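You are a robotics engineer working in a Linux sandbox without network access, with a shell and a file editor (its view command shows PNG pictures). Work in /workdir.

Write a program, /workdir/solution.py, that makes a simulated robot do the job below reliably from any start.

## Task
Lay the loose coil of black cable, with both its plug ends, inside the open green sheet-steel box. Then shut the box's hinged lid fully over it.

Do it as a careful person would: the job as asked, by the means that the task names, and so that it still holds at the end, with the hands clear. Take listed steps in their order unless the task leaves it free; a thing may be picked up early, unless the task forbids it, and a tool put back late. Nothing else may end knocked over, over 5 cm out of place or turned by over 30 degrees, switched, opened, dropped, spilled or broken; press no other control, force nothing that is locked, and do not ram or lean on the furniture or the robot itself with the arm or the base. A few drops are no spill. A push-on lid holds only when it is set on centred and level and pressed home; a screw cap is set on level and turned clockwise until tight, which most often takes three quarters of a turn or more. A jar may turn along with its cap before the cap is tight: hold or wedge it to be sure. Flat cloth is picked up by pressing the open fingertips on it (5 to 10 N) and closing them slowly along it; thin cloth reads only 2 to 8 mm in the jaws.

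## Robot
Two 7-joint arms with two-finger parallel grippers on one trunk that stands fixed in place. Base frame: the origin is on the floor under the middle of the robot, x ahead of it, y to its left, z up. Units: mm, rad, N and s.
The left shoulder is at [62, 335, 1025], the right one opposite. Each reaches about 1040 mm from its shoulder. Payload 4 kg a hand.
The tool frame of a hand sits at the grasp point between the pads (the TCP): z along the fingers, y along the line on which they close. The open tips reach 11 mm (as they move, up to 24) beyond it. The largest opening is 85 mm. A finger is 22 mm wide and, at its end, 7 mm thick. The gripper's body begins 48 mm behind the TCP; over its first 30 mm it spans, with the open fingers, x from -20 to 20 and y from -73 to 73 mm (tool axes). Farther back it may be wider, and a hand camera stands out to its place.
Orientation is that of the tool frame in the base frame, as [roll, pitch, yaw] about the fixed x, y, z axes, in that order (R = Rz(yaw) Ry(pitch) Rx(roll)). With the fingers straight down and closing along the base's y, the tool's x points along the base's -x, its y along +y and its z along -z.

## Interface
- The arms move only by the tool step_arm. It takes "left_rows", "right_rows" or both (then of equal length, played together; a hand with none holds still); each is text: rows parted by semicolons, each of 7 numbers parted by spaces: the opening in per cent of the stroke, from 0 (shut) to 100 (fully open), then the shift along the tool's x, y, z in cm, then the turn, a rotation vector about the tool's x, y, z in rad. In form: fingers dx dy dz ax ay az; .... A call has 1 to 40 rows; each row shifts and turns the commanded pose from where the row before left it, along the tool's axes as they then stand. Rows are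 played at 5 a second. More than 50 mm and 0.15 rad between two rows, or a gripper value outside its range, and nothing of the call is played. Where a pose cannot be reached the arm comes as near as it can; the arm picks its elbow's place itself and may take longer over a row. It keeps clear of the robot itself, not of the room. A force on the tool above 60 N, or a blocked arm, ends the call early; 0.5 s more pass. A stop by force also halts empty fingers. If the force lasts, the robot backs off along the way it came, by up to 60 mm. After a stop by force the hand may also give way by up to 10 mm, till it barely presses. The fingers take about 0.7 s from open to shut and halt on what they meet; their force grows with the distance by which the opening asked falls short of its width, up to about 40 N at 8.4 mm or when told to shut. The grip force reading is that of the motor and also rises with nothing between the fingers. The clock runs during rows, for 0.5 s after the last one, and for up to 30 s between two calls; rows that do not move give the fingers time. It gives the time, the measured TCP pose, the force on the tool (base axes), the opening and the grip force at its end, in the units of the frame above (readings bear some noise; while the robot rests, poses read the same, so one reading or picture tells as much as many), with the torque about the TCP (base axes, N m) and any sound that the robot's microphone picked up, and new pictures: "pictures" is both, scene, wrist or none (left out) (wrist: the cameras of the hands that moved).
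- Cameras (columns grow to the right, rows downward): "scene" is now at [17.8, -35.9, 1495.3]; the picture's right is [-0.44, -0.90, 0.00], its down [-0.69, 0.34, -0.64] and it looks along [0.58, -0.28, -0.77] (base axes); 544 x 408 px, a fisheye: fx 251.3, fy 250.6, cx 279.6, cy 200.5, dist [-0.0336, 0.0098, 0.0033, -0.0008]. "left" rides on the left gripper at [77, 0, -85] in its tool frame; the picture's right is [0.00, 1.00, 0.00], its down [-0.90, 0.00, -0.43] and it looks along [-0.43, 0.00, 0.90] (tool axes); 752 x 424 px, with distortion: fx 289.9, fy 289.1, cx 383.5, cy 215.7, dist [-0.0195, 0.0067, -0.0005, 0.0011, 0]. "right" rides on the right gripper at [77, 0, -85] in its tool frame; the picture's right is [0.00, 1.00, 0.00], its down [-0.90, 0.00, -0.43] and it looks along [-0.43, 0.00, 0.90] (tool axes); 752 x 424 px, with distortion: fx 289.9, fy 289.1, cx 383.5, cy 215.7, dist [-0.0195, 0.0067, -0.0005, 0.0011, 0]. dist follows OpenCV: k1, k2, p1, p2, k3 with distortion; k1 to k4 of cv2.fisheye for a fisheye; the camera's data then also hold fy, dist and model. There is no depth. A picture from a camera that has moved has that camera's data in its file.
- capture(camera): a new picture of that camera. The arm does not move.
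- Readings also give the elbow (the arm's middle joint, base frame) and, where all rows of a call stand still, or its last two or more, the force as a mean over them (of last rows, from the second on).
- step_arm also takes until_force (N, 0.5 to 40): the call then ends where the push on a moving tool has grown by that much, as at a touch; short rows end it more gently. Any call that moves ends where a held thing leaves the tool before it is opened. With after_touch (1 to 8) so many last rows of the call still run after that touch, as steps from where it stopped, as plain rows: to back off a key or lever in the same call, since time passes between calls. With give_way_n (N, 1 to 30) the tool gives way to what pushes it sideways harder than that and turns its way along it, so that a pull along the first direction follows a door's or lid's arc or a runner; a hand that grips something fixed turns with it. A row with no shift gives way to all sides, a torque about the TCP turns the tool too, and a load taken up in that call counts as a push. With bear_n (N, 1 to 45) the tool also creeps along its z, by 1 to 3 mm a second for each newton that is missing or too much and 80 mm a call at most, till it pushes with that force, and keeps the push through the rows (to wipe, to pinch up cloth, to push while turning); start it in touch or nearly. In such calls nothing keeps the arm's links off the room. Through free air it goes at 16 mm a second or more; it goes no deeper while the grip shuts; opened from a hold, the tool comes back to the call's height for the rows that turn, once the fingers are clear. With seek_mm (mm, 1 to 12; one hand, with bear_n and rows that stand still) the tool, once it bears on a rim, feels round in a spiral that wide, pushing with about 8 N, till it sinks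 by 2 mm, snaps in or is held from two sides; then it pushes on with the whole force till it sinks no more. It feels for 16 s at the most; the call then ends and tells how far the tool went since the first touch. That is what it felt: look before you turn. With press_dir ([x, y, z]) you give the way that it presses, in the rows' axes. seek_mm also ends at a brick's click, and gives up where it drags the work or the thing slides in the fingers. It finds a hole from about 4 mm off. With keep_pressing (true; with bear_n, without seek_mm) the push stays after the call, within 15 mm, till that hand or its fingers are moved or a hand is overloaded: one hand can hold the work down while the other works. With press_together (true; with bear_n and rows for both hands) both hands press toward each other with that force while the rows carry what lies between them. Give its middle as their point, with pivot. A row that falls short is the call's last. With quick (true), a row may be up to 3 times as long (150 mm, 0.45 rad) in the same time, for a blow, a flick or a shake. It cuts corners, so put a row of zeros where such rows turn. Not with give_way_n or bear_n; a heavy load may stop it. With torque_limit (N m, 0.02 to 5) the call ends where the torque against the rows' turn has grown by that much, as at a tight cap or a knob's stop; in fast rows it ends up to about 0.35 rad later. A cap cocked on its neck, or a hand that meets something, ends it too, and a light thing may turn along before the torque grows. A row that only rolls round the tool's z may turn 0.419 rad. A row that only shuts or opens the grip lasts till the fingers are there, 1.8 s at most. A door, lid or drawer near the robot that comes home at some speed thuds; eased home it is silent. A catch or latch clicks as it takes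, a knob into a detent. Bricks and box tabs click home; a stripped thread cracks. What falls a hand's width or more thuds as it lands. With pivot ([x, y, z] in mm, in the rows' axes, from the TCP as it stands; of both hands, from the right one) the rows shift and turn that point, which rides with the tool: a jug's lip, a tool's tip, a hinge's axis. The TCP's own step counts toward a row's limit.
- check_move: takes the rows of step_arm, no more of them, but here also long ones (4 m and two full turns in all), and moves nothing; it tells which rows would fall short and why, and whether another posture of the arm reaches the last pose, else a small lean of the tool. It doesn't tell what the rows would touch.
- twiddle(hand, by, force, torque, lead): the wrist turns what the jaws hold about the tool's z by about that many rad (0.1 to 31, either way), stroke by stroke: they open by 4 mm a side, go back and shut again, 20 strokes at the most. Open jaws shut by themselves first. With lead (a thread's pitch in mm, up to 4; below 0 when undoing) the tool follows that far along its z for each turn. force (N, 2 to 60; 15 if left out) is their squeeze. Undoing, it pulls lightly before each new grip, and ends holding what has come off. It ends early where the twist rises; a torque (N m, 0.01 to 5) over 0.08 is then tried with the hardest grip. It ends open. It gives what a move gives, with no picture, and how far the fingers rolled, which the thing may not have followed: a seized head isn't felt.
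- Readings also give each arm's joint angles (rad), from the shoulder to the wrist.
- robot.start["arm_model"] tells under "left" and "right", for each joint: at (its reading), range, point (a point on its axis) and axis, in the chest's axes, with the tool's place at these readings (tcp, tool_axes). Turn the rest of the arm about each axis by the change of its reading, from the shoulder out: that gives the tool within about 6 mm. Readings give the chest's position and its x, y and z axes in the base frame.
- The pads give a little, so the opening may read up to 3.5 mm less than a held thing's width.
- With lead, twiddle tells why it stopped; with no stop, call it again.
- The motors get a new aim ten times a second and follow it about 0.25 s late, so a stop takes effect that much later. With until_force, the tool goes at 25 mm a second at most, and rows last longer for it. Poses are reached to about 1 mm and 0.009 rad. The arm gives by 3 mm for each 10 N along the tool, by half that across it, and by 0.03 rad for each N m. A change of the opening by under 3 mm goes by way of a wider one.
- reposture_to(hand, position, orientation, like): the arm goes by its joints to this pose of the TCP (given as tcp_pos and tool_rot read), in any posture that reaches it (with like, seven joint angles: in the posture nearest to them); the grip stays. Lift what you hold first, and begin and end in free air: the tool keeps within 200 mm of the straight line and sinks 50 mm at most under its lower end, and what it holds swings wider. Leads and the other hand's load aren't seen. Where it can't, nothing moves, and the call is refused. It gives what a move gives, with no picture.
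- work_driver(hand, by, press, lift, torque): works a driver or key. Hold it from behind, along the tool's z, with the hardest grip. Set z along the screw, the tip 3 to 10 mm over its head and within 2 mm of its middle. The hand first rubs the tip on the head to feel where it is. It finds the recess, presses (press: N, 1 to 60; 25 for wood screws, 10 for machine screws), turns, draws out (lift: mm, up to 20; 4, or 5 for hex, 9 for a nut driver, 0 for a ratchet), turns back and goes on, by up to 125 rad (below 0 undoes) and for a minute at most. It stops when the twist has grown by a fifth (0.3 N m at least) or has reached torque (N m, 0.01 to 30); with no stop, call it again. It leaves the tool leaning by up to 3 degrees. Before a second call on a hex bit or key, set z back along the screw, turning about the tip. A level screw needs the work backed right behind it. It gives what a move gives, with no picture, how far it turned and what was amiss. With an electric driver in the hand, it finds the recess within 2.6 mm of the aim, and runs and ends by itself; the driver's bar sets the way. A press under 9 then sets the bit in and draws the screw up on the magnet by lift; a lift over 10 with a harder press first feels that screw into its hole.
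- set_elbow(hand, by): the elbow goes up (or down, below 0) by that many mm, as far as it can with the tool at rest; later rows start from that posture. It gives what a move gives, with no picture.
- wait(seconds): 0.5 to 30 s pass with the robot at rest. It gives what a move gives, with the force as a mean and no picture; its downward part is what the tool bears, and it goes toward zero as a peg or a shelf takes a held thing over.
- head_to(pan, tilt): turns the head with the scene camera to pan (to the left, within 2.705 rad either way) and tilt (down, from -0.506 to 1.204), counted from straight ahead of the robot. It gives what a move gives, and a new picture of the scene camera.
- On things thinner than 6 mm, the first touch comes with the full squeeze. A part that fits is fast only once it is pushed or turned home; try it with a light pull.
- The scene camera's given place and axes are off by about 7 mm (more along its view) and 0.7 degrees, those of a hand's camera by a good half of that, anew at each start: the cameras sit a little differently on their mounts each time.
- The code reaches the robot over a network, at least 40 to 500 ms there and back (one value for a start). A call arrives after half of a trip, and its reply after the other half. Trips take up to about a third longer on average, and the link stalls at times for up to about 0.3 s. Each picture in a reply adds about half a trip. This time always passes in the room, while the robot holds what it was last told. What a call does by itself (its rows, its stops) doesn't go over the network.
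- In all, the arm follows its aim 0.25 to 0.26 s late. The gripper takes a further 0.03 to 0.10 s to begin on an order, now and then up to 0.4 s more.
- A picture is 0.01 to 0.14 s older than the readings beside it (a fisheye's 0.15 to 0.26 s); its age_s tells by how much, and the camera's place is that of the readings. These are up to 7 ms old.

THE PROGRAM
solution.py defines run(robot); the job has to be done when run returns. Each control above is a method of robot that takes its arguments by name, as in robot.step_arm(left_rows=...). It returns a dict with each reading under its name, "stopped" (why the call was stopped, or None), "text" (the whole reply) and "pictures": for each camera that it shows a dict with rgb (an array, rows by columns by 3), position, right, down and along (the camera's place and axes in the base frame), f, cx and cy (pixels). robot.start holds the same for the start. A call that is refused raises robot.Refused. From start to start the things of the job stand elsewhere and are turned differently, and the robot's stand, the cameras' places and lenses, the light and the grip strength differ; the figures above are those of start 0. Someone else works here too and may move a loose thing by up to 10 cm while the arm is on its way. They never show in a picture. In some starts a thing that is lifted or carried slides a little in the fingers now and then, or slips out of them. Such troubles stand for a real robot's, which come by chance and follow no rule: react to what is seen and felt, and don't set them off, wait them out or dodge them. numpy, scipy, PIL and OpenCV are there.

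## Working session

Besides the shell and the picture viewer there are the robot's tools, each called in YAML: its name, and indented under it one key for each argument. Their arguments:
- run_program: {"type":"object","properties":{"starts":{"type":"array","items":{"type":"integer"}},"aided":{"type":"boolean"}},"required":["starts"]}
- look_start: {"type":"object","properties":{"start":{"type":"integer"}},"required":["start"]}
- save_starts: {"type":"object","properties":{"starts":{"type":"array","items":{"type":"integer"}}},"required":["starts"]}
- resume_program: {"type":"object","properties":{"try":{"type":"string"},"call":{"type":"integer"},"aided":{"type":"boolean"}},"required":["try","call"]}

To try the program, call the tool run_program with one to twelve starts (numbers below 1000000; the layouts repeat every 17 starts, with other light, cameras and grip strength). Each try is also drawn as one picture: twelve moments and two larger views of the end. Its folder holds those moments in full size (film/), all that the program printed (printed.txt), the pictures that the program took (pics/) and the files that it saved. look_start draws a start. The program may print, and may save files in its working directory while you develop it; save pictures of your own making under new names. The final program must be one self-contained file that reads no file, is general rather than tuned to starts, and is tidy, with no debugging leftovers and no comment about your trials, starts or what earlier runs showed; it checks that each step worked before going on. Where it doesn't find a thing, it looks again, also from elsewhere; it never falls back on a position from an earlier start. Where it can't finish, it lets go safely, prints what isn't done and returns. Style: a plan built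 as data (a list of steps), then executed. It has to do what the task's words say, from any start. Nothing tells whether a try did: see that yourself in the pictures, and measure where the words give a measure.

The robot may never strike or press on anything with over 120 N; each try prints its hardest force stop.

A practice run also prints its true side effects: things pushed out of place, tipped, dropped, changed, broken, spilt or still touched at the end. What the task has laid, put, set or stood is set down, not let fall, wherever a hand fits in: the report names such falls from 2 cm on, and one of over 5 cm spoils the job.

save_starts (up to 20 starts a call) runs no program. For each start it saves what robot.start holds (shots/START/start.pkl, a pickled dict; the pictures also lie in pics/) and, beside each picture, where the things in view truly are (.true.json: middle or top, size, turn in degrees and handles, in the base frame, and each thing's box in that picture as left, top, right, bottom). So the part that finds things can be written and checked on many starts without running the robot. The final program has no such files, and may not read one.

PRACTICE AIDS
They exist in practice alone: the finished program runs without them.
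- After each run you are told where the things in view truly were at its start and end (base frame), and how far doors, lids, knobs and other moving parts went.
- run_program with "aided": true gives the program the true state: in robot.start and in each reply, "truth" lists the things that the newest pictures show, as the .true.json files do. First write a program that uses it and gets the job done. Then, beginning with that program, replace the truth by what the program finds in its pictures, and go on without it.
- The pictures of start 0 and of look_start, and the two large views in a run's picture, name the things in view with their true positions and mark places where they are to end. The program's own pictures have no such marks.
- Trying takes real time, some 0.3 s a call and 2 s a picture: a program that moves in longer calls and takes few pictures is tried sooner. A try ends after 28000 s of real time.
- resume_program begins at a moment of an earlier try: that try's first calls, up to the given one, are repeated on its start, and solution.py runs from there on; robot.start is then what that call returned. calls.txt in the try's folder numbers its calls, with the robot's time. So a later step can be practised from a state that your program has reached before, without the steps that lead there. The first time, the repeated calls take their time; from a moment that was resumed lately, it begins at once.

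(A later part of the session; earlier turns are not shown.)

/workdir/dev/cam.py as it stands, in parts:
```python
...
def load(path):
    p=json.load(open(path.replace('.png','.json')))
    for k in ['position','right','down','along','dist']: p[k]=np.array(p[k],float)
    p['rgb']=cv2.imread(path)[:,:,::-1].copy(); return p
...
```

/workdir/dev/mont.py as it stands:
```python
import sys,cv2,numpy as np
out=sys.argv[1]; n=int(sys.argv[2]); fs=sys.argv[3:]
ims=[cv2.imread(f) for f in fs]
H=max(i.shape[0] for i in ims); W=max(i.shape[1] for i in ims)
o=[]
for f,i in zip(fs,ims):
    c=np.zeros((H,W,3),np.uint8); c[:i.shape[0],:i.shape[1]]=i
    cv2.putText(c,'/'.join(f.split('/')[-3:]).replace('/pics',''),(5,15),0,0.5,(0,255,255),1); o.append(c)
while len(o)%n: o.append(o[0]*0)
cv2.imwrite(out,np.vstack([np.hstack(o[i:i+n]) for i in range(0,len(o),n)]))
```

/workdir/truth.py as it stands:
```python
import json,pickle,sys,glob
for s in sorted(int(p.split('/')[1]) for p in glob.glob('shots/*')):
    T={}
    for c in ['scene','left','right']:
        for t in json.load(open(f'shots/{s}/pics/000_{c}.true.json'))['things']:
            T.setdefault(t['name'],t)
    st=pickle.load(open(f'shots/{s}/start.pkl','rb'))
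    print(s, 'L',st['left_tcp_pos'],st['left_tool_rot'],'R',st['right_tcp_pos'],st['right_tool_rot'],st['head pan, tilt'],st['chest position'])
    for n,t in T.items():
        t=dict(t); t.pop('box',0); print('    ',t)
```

```bash
cd /workdir; sed -e "s/'size.*75.0\],//" -e "s/'name': //" runs/005_start0/printed.txt | cut -c1-220| sed -n '1,2p;21,80p'; P=runs/005_start0/pics; ls $P/*left.png; python3 dev/mont.py /tmp/a.png 2 $(ls $P/*left.png | sed -n '2,5p;8p;10p;12p')  $(ls $P/*scene.png | sed -n '7p')
```

```text
right at [ 399.6 -351.  1149. ] err 1.5 0.004 q [-1.145, 0.328, -1.492, 1.438, 0.326, 1.669, 2.834] F [0.3, 0.8, -0.2] w 85.1 t 1.4
[-0.35516862  0.90937638 -0.37534666  1.66344164  1.40157731 -1.22625767
chest position: [0.1, -0.0, 1024.8]
chest axes: [[1.0, 0.0, 0.0], [0.0, 1.0, 0.0], [0.0, 0.0, 1.0]]
head pan, tilt: [-0.454, 0.876]
every row is in reach
left at [687.7 111.1 945.4] err 2.1 0.009 q [-0.347, 1.173, -0.365, 1.614, 1.428, -1.264, -2.126] F [-0.2, -0.6, -0.5] w 51.3 t 18.5
    {'battery box lid', 'centre': [759.0, -89.0, 927.0], 'handles': [[785.0, -63.0, 961.0]], 'now': 105.0}
    {'steel battery box', 'centre': [693.0, -156.0, 817.0],  'yaw': -45.0, 'tilt': 0, 'foot_top_z': [780.0, 855.0]}
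left at [717.3  51.  952.4] err 1.2 0.001 q [-0.237, 1.187, -0.407, 1.525, 1.344, -1.169, -2.143] F [-1.2, -0.2, -0.7] w 51.3 t 19.7
    {'battery box lid', 'centre': [759.0, -89.0, 927.0], 'handles': [[785.0, -63.0, 961.0]], 'now': 105.0}
    {'steel battery box', 'centre': [693.0, -156.0, 817.0],  'yaw': -45.0, 'tilt': 0, 'foot_top_z': [780.0, 855.0]}
left at [740.7   5.3 957.2] err 1.1 0.002 q [-0.143, 1.206, -0.412, 1.426, 1.288, -1.114, -2.182] F [-0.4, 1.1, -0.4] w 51.3 t 20.8
    {'battery box lid', 'centre': [759.0, -89.0, 927.0], 'handles': [[785.0, -63.0, 961.0]], 'now': 105.0}
    {'steel battery box', 'centre': [693.0, -156.0, 817.0],  'yaw': -45.0, 'tilt': 0, 'foot_top_z': [780.0, 855.0]}
left at [760.7 -39.5 962.4] err 1.0 0.001 q [-0.063, 1.23, -0.429, 1.319, 1.257, -1.042, -2.218] F [0.5, 0.0, -0.2] w 51.3 t 23.4
    {'battery box lid', 'centre': [759.0, -89.0, 927.0], 'handles': [[785.0, -63.0, 961.0]], 'now': 105.0}
    {'steel battery box', 'centre': [693.0, -156.0, 817.0],  'yaw': -45.0, 'tilt': 0, 'foot_top_z': [780.0, 855.0]}
still left [762.1, -38.9, 962.1] w 8.0 g 40.4 F [0.8, -0.5, -0.1] [0.04, -0.15, -0.1] None
    {'battery box lid', 'centre': [761.0, -88.0, 927.0], 'handles': [[787.0, -63.0, 962.0]], 'now': 104.3}
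    {'steel battery box', 'centre': [695.0, -153.0, 818.0],  'yaw': -45.0, 'tilt': 0, 'foot_top_z': [780.0, 855.0]}
left at [727.3 -74.7 976.5] err 1.1 0.008 q [0.023, 1.063, -0.372, 1.461, 1.182, -0.911, -1.845] F [1.6, 1.0, -3.1] w 8.0 t 29.8
    {'battery box lid', 'centre': [739.0, -111.0, 930.0], 'handles': [[752.0, -98.0, 977.0]], 'now': 79.4}
    {'steel battery box', 'centre': [695.0, -154.0, 818.0],  'yaw': -45.0, 'tilt': 0, 'foot_top_z': [780.0, 856.0]}
still left [727.2, -74.8, 976.5] w 8.0 g 39.9 F [1.6, 0.3, -2.9] [-0.1, -0.35, 0.18] None
    {'battery box lid', 'centre': [739.0, -111.0, 930.0], 'handles': [[752.0, -98.0, 977.0]], 'now': 79.4}
    {'steel battery box', 'centre': [695.0, -154.0, 818.0],  'yaw': -45.0, 'tilt': 0, 'foot_top_z': [780.0, 856.0]}
left at [ 674.5 -124.9  959.7] err 1.5 0.007 q [0.258, 0.895, -0.223, 1.651, 0.874, -0.761, -1.157] F [1.2, -0.1, -2.6] w 8.0 t 34.9
    {'battery box lid', 'centre': [707.0, -141.0, 911.0], 'handles': [[699.0, -149.0, 960.0]], 'now': 45.5}
    {'steel battery box', 'centre': [691.0, -157.0, 817.0],  'yaw': -45.0, 'tilt': 0, 'foot_top_z': [780.0, 855.0]}
still left [674.6, -124.8, 959.8] w 8.0 g 39.7 F [0.4, 0.5, -3.5] [0.11, 0.21, 0.04] None
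    {'battery box lid', 'centre': [707.0, -141.0, 911.0], 'handles': [[699.0, -149.0, 960.0]], 'now': 45.6}
    {'steel battery box', 'centre': [691.0, -157.0, 817.0],  'yaw': -45.0, 'tilt': 0, 'foot_top_z': [780.0, 855.0]}
left at [ 643.9 -158.2  909.2] err 1.0 0.018 q [0.665, 0.895, 0.103, 1.768, 0.37, -0.808, -0.469] F [-0.2, 0.6, -0.6] w 8.0 t 39.6
    {'battery box lid', 'centre': [694.0, -157.0, 875.0], 'handles': [[668.0, -182.0, 910.0]], 'now': 12.3}
    {'steel battery box', 'centre': [694.0, -157.0, 817.0],  'yaw': -45.0, 'tilt': 0, 'foot_top_z': [780.0, 855.0]}
still left [643.9, -158.3, 909.1] w 8.0 g 39.5 F [-0.1, 0.4, -1.2] [-0.18, -0.13, 0.05] None
    {'battery box lid', 'centre': [694.0, -157.0, 874.0], 'handles': [[668.0, -182.0, 910.0]], 'now': 12.2}
    {'steel battery box', 'centre': [694.0, -157.0, 817.0],  'yaw': -45.0, 'tilt': 0, 'foot_top_z': [780.0, 855.0]}
STOP stopped in row 14 (left hand): the force on the tool changed by as much as was asked; the commanded pose now lies on the row's line, as far along as the tool got
left at [ 636.8 -164.1  885.3] err 6.5 0.046 q [0.801, 0.939, 0.216, 1.784, 0.218, -0.829, -0.271] F [0.3, -0.5, -0.9] w 8.0 t 44.9
    {'battery box lid', 'centre': [691.0, -158.0, 859.0], 'handles': [[661.0, -188.0, 886.0]], 'now': 0.0}
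    {'steel battery box', 'centre': [693.0, -156.0, 817.0],  'yaw': -45.0, 'tilt': 0, 'foot_top_z': [780.0, 855.0]}
    TEXT heard: thud
    TEXT stopped in row 14 (left hand): the force on the tool changed by as much as was asked; the commanded pose now lies on the row's line, as far along as the tool got
still left [636.8, -164.1, 885.3] w 8.0 g 39.8 F [-0.2, -0.5, -0.8] [0.15, 0.23, 0.06] None
    {'battery box lid', 'centre': [691.0, -158.0, 859.0], 'handles': [[661.0, -188.0, 886.0]], 'now': -0.0}
    {'steel battery box', 'centre': [693.0, -156.0, 817.0],  'yaw': -45.0, 'tilt': 0, 'foot_top_z': [780.0, 855.0]}
still left [637.5, -163.1, 885.5] w 34.3 g 0.1 F [-0.9, -0.4, 0.0] [-0.01, 0.01, 0.02] None
    {'battery box lid', 'centre': [691.0, -158.0, 859.0], 'handles': [[661.0, -188.0, 886.0]], 'now': -0.0}
    {'steel battery box', 'centre': [693.0, -156.0, 817.0],  'yaw': -45.0, 'tilt': 0, 'foot_top_z': [780.0, 855.0]}
left at [557.9 -84.  926.5] err 0.6 0.007 q [0.773, 0.74, 0.215, 2.166, 0.246, -1.011, -0.218] F [1.1, -0.1, -1.1] w 34.3 t 51.5
    {'battery box lid', 'centre': [691.0, -158.0, 859.0], 'handles': [[661.0, -188.0, 886.0]], 'now': -0.0}
    {'steel battery box', 'centre': [693.0, -156.0, 817.0],  'yaw': -45.0, 'tilt': 0, 'foot_top_z': [780.0, 855.0]}
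left at [ 637.2 -165.   884.2] err 1.5 0.009 q [0.784, 0.937, 0.199, 1.777, 0.239, -0.819, -0.272] F [-0.4, 0.0, 0.6] w 34.3 t 53.0
    {'battery box lid', 'centre': [691.0, -158.0, 859.0], 'handles': [[661.0, -188.0, 886.0]], 'now': -0.0}
    {'steel battery box', 'centre': [693.0, -156.0, 817.0],  'yaw': -45.0, 'tilt': 0, 'foot_top_z': [780.0, 855.0]}
still left [636.8, -163.5, 884.4] w 7.8 g 39.9 F [-1.2, 0.2, -0.4] [-0.17, -0.16, 0.2] None
    {'battery box lid', 'centre': [692.0, -158.0, 859.0], 'handles': [[661.0, -188.0, 886.0]], 'now': -0.0}
    {'steel battery box', 'centre': [693.0, -156.0, 817.0],  'yaw': -45.0, 'tilt': 0, 'foot_top_z': [780.0, 855.0]}
left at [ 644.1 -156.8  911.6] err 1.1 0.003 q [0.616, 0.885, 0.052, 1.758, 0.417, -0.771, -0.504] F [-1.3, 0.5, -1.2] w 7.8 t 57.2
    {'battery box lid', 'centre': [694.0, -156.0, 877.0], 'handles': [[669.0, -181.0, 913.0]], 'now': 13.9}
runs/005_start0/pics/000_left.png
runs/005_start0/pics/005_left.png
runs/005_start0/pics/006_left.png
runs/005_start0/pics/007_left.png
runs/005_start0/pics/008_left.png
runs/005_start0/pics/009_left.png
runs/005_start0/pics/010_left.png
runs/005_start0/pics/012_left.png
runs/005_start0/pics/014_left.png
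runs/005_start0/pics/016_left.png
runs/005_start0/pics/018_left.png
runs/005_start0/pics/019_left.png
runs/005_start0/pics/022_left.png
runs/005_start0/pics/023_left.png
runs/005_start0/pics/024_left.png
```

View /tmp/a.png

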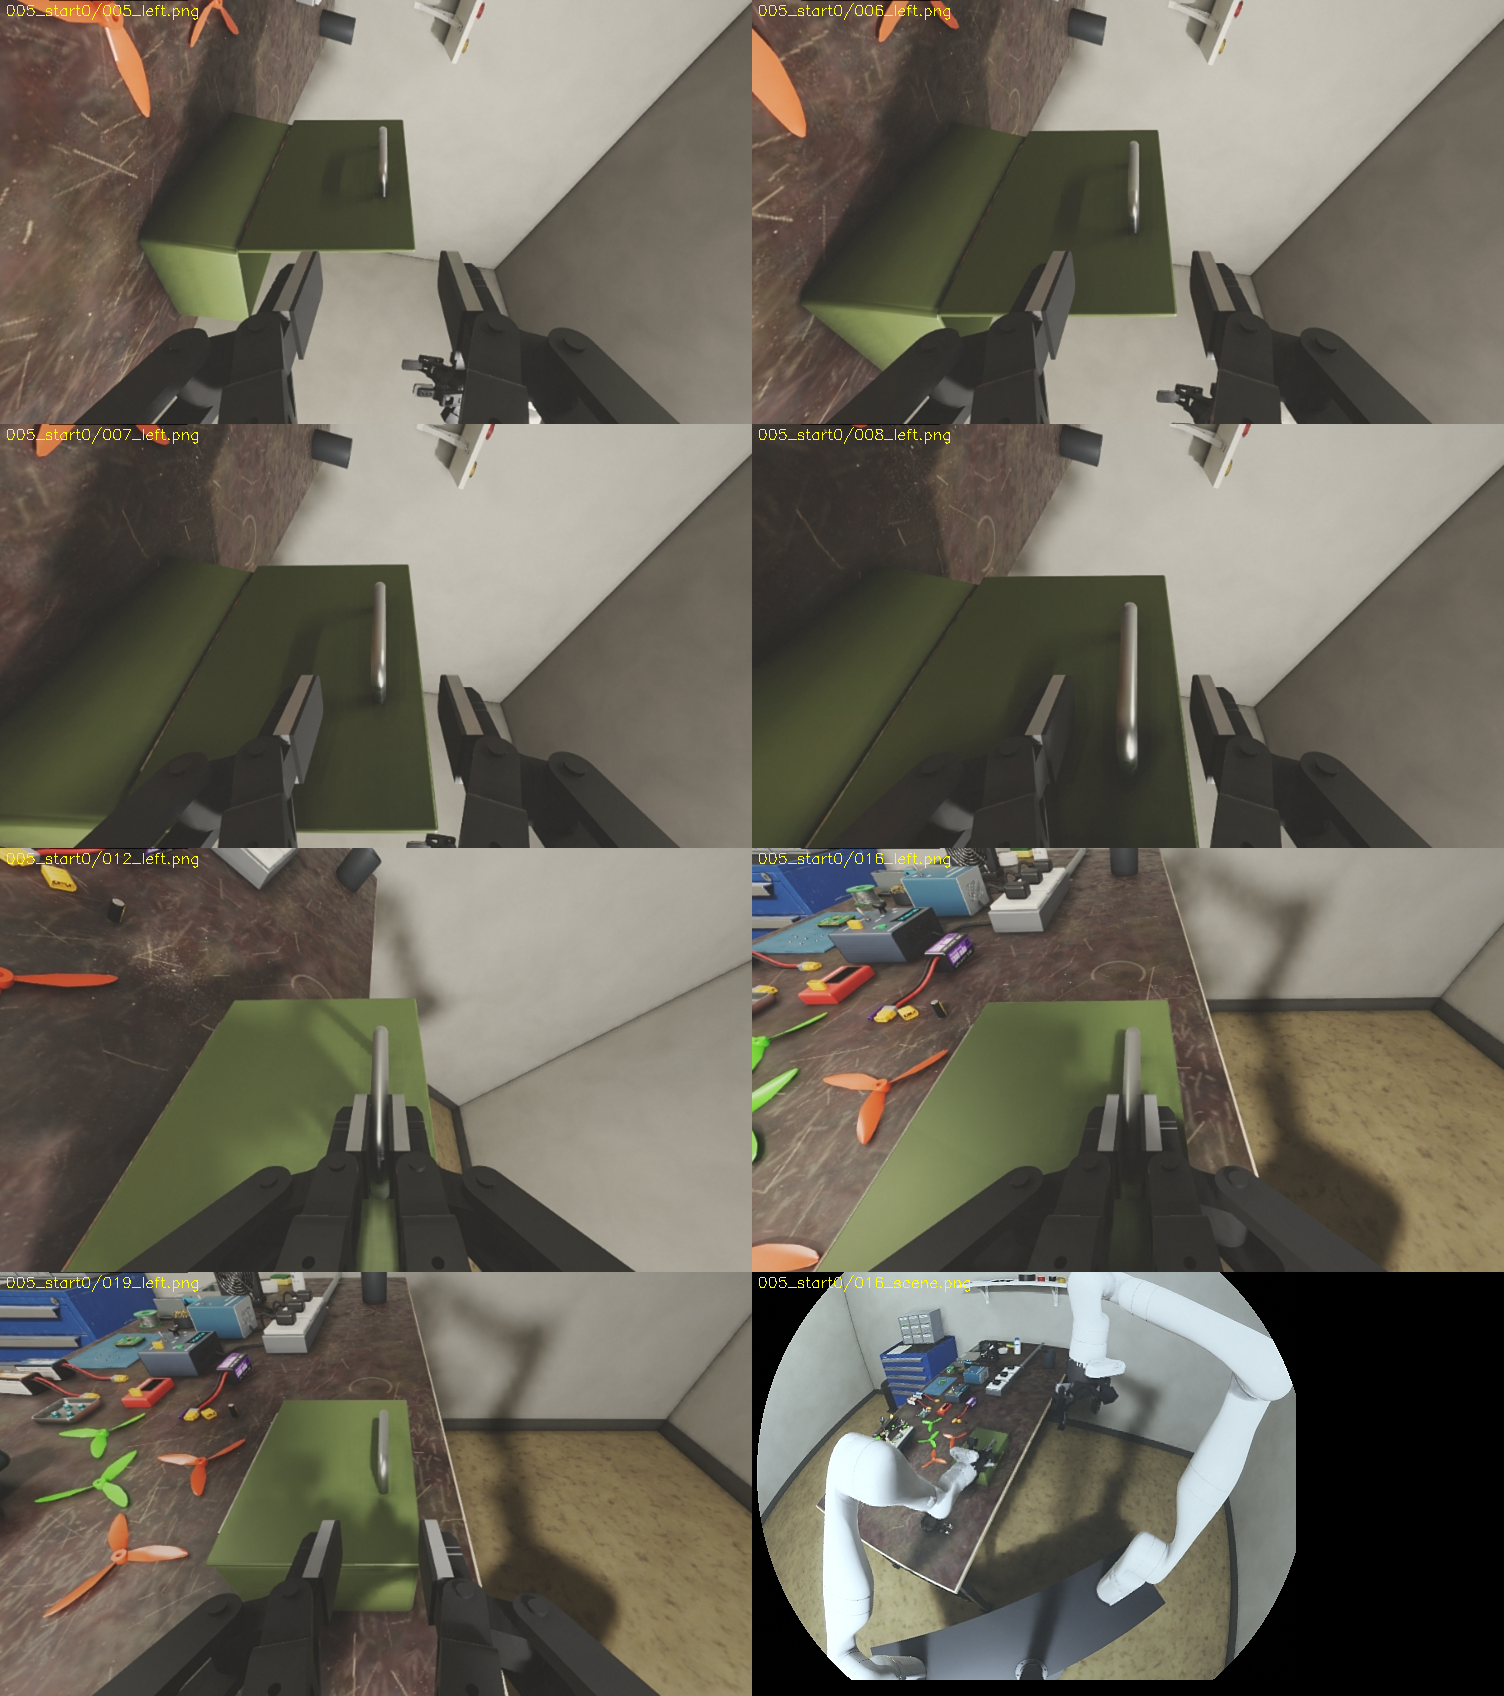

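save_starts:
  starts: [17,18,19,20,21,22,23,24,25,26,27,28,29,30,31,32,33,34,35,36]

```text
shots/17: start.pkl, pics/000_scene.true.json, pics/000_right.true.json, pics/000_left.true.json
shots/18: start.pkl, pics/000_scene.true.json, pics/000_right.true.json, pics/000_left.true.json
shots/19: start.pkl, pics/000_scene.true.json, pics/000_right.true.json, pics/000_left.true.json
shots/20: start.pkl, pics/000_scene.true.json, pics/000_right.true.json, pics/000_left.true.json
shots/21: start.pkl, pics/000_scene.true.json, pics/000_right.true.json, pics/000_left.true.json
shots/22: start.pkl, pics/000_scene.true.json, pics/000_right.true.json, pics/000_left.true.json
shots/23: start.pkl, pics/000_scene.true.json, pics/000_right.true.json, pics/000_left.true.json
shots/24: start.pkl, pics/000_scene.true.json, pics/000_right.true.json, pics/000_left.true.json
shots/25: start.pkl, pics/000_scene.true.json, pics/000_right.true.json, pics/000_left.true.json
shots/26: start.pkl, pics/000_scene.true.json, pics/000_right.true.json, pics/000_left.true.json
shots/27: start.pkl, pics/000_scene.true.json, pics/000_right.true.json, pics/000_left.true.json
shots/28: start.pkl, pics/000_scene.true.json, pics/000_right.true.json, pics/000_left.true.json
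shots/29: start.pkl, pics/000_scene.true.json, pics/000_right.true.json, pics/000_left.true.json
shots/30: start.pkl, pics/000_scene.true.json, pics/000_right.true.json, pics/000_left.true.json
shots/31: start.pkl, pics/000_scene.true.json, pics/000_right.true.json, pics/000_left.true.json
shots/32: start.pkl, pics/000_scene.true.json, pics/000_right.true.json, pics/000_left.true.json
shots/33: start.pkl, pics/000_scene.true.json, pics/000_right.true.json, pics/000_left.true.json
shots/34: start.pkl, pics/000_scene.true.json, pics/000_right.true.json, pics/000_left.true.json
shots/35: start.pkl, pics/000_scene.true.json, pics/000_right.true.json, pics/000_left.true.json
shots/36: start.pkl, pics/000_scene.true.json, pics/000_right.true.json, pics/000_left.true.json
```

save_starts:
  starts: [37,38,39,40,41,42,43,44,45,46,47,48,49,50,51,52,53,54,55,56]

```text
shots/37: start.pkl, pics/000_scene.true.json, pics/000_right.true.json, pics/000_left.true.json
shots/38: start.pkl, pics/000_scene.true.json, pics/000_right.true.json, pics/000_left.true.json
shots/39: start.pkl, pics/000_scene.true.json, pics/000_right.true.json, pics/000_left.true.json
shots/40: start.pkl, pics/000_scene.true.json, pics/000_right.true.json, pics/000_left.true.json
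shots/41: start.pkl, pics/000_scene.true.json, pics/000_right.true.json, pics/000_left.true.json
shots/42: start.pkl, pics/000_scene.true.json, pics/000_right.true.json, pics/000_left.true.json
shots/43: start.pkl, pics/000_scene.true.json, pics/000_right.true.json, pics/000_left.true.json
shots/44: start.pkl, pics/000_scene.true.json, pics/000_right.true.json, pics/000_left.true.json
shots/45: start.pkl, pics/000_scene.true.json, pics/000_right.true.json, pics/000_left.true.json
shots/46: start.pkl, pics/000_scene.true.json, pics/000_right.true.json, pics/000_left.true.json
shots/47: start.pkl, pics/000_scene.true.json, pics/000_right.true.json, pics/000_left.true.json
shots/48: start.pkl, pics/000_scene.true.json, pics/000_right.true.json, pics/000_left.true.json
shots/49: start.pkl, pics/000_scene.true.json, pics/000_right.true.json, pics/000_left.true.json
shots/50: start.pkl, pics/000_scene.true.json, pics/000_right.true.json, pics/000_left.true.json
shots/51: start.pkl, pics/000_scene.true.json, pics/000_right.true.json, pics/000_left.true.json
shots/52: start.pkl, pics/000_scene.true.json, pics/000_right.true.json, pics/000_left.true.json
shots/53: start.pkl, pics/000_scene.true.json, pics/000_right.true.json, pics/000_left.true.json
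shots/54: start.pkl, pics/000_scene.true.json, pics/000_right.true.json, pics/000_left.true.json
shots/55: start.pkl, pics/000_scene.true.json, pics/000_right.true.json, pics/000_left.true.json
shots/56: start.pkl, pics/000_scene.true.json, pics/000_right.true.json, pics/000_left.true.json
```

```bash
cd /workdir; python3 truth.py | grep -A3 -E "^(0|17|34|51|1|18|35|52) " | cut -c1-170 | grep -v lid
python3 -c "
import cv2,numpy as np
ims=[cv2.resize(cv2.imread(f'shots/{s}/pics/000_right.png'),None,fx=.42,fy=.42,interpolation=cv2.INTER_AREA) for s in range(17,57)]
for i,im in enumerate(ims): cv2.putText(im,str(i+17),(5,20),0,.6,(0,255,255),1)
cv2.imwrite('/tmp/a.png',np.vstack([np.hstack(ims[i:i+5]) for i in range(0,40,5)]))
"
```

```text
0 L [354.8, 124.9, 1198.6] [3.142, 0.0, -3.141] R [391.6, -241.1, 1126.9] [-3.141, 0.0, 3.142] [-0.454, 0.876] [0.1, -0.0, 1024.8]
     {'name': 'coiled cable', 'centre': [500.0, 92.0, 787.0], 'size': [112.0, 69.0, 14.0], 'yaw': -135.0, 'tilt': 0, 'foot_top_z': [780.0, 794.0]}
     {'name': 'steel battery box', 'top': [693.0, -156.0, 783.0], 'size': [196.0, 126.0], 'yaw': -45.0}
1 L [345.6, 148.9, 1204.8] [-3.141, 0.0, 3.141] R [405.3, -217.3, 1157.2] [3.14, 0.002, -3.141] [-0.082, 0.675] [-0.1, 0.1, 1024.7]
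     {'name': 'coiled cable', 'centre': [514.0, 169.0, 787.0], 'size': [112.0, 69.0, 14.0], 'yaw': -92.0, 'tilt': 0, 'foot_top_z': [780.0, 794.0]}
     {'name': 'steel battery box', 'top': [658.0, -120.0, 783.0], 'size': [196.0, 126.0], 'yaw': -45.0}
--
17 L [369.7, 69.5, 1165.6] [3.141, 0.0, 3.142] R [406.3, -215.5, 1105.3] [-3.142, 0.0, -3.142] [-0.529, 0.693] [0.1, -0.3, 1024.8]
     {'name': 'coiled cable', 'centre': [500.0, 92.0, 787.0], 'size': [112.0, 69.0, 14.0], 'yaw': -135.0, 'tilt': 0, 'foot_top_z': [780.0, 794.0]}
     {'name': 'steel battery box', 'top': [693.0, -156.0, 783.0], 'size': [196.0, 126.0], 'yaw': -45.0}
18 L [427.6, 168.7, 1114.5] [-3.142, 0.0, -3.141] R [323.7, -191.9, 1205.2] [3.142, 0.0, 3.142] [0.045, 1.129] [0.0, -0.1, 1024.7]
     {'name': 'coiled cable', 'centre': [514.0, 169.0, 787.0], 'size': [112.0, 69.0, 14.0], 'yaw': -92.0, 'tilt': 0, 'foot_top_z': [780.0, 794.0]}
     {'name': 'steel battery box', 'top': [658.0, -120.0, 783.0], 'size': [196.0, 126.0], 'yaw': -45.0}
--
34 L [450.6, 91.2, 1124.2] [-3.142, 0.0, 3.141] R [389.5, -244.4, 1126.4] [3.141, 0.0, 3.142] [0.082, 1.107] [0.1, -0.1, 1024.8]
     {'name': 'coiled cable', 'centre': [500.0, 92.0, 787.0], 'size': [112.0, 69.0, 14.0], 'yaw': -135.0, 'tilt': 0, 'foot_top_z': [780.0, 794.0]}
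     {'name': 'steel battery box', 'top': [693.0, -156.0, 783.0], 'size': [196.0, 126.0], 'yaw': -45.0}
35 L [430.4, 161.5, 1137.5] [3.141, 0.0, -3.141] R [396.7, -232.8, 1126.9] [3.142, 0.0, 3.141] [0.506, 1.021] [-0.0, -0.0, 1024.9]
     {'name': 'coiled cable', 'centre': [514.0, 169.0, 787.0], 'size': [112.0, 69.0, 14.0], 'yaw': -92.0, 'tilt': 0, 'foot_top_z': [780.0, 794.0]}
     {'name': 'steel battery box', 'top': [658.0, -120.0, 783.0], 'size': [196.0, 126.0], 'yaw': -45.0}
--
51 L [360.5, 107.4, 1162.2] [3.141, 0.0, 3.142] R [384.8, -252.0, 1194.1] [3.142, 0.0, -3.141] [-0.248, 0.785] [-0.0, -0.0, 1024.8]
     {'name': 'coiled cable', 'centre': [500.0, 92.0, 787.0], 'size': [112.0, 69.0, 14.0], 'yaw': -135.0, 'tilt': 0, 'foot_top_z': [780.0, 794.0]}
     {'name': 'steel battery box', 'top': [693.0, -156.0, 783.0], 'size': [196.0, 126.0], 'yaw': -45.0}
52 L [442.1, 127.4, 1077.9] [-3.141, 0.0, -3.141] R [397.0, -231.9, 1108.1] [3.141, 0.0, 3.141] [-0.309, 0.986] [-0.1, -0.1, 1024.7]
     {'name': 'coiled cable', 'centre': [514.0, 169.0, 787.0], 'size': [112.0, 69.0, 14.0], 'yaw': -92.0, 'tilt': 0, 'foot_top_z': [780.0, 794.0]}
     {'name': 'steel battery box', 'top': [658.0, -120.0, 783.0], 'size': [196.0, 126.0], 'yaw': -45.0}
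```

View /tmp/a.png

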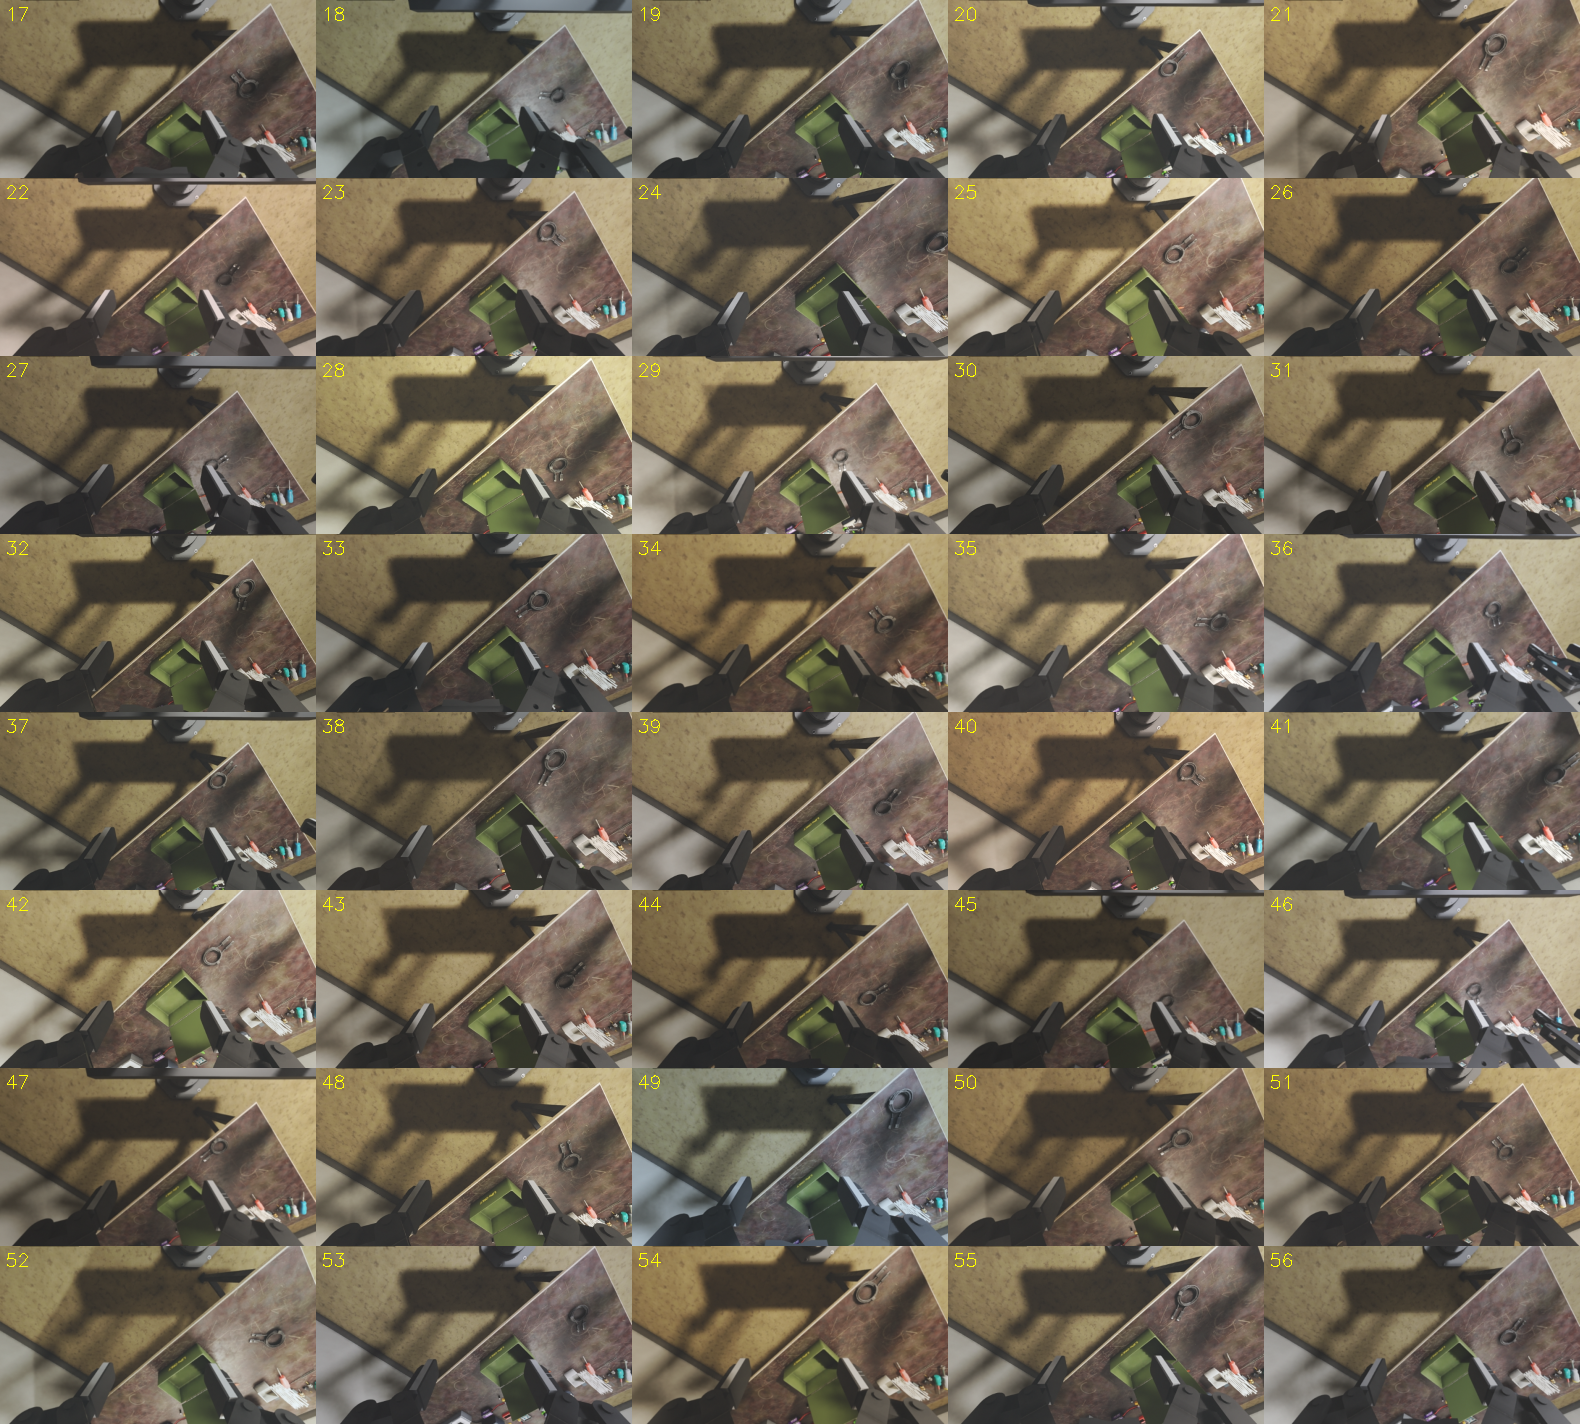

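```bash
cd /workdir; cat > dev/data.py <<'E'
import pickle,json,numpy as np,cv2
def start(s):
    st=pickle.load(open(f'/workdir/shots/{s}/start.pkl','rb')); T={}
    for c in ['scene','left','right']:
        for t in json.load(open(f'/workdir/shots/{s}/pics/000_{c}.true.json'))['things']:
            T.setdefault(t['name'],{}).update(t)
    return st,T
E
cat > /tmp/t.py <<'E'
import sys; sys.path.insert(0,'/workdir/dev')
from cam import *; from data import *
u=np.array([1,-1,0])/2**.5; v=np.array([1,1,0])/2**.5; Z=np.array([0,0,1.])
tiles=[]
for s in [2,8,13,14,18,22,34,49]:
    st,T=start(s); row=[]
    for c in ['scene','right','left']:
        p=st['pictures'][c]; im=cv2.GaussianBlur(p['rgb'].astype(np.float32),(0,0),1)
        L=np.log(im+8); ok=im.sum(2)>40
        g=L[...,1]-0.8*L[...,0]-0.2*L[...,2]
        g=g-np.median(g[ok]); g[~ok]=0
        t=np.clip(g/0.3*128+128,0,255).astype(np.uint8)
        row.append(cv2.resize(cv2.applyColorMap(t,cv2.COLORMAP_TURBO),(int(t.shape[1]*210/t.shape[0]),210),interpolation=cv2.INTER_AREA))
    tiles.append(np.hstack(row))
cv2.imwrite('/tmp/a.png',np.vstack(tiles))
E
python3 /tmp/t.py
```

```text
(no output)
```

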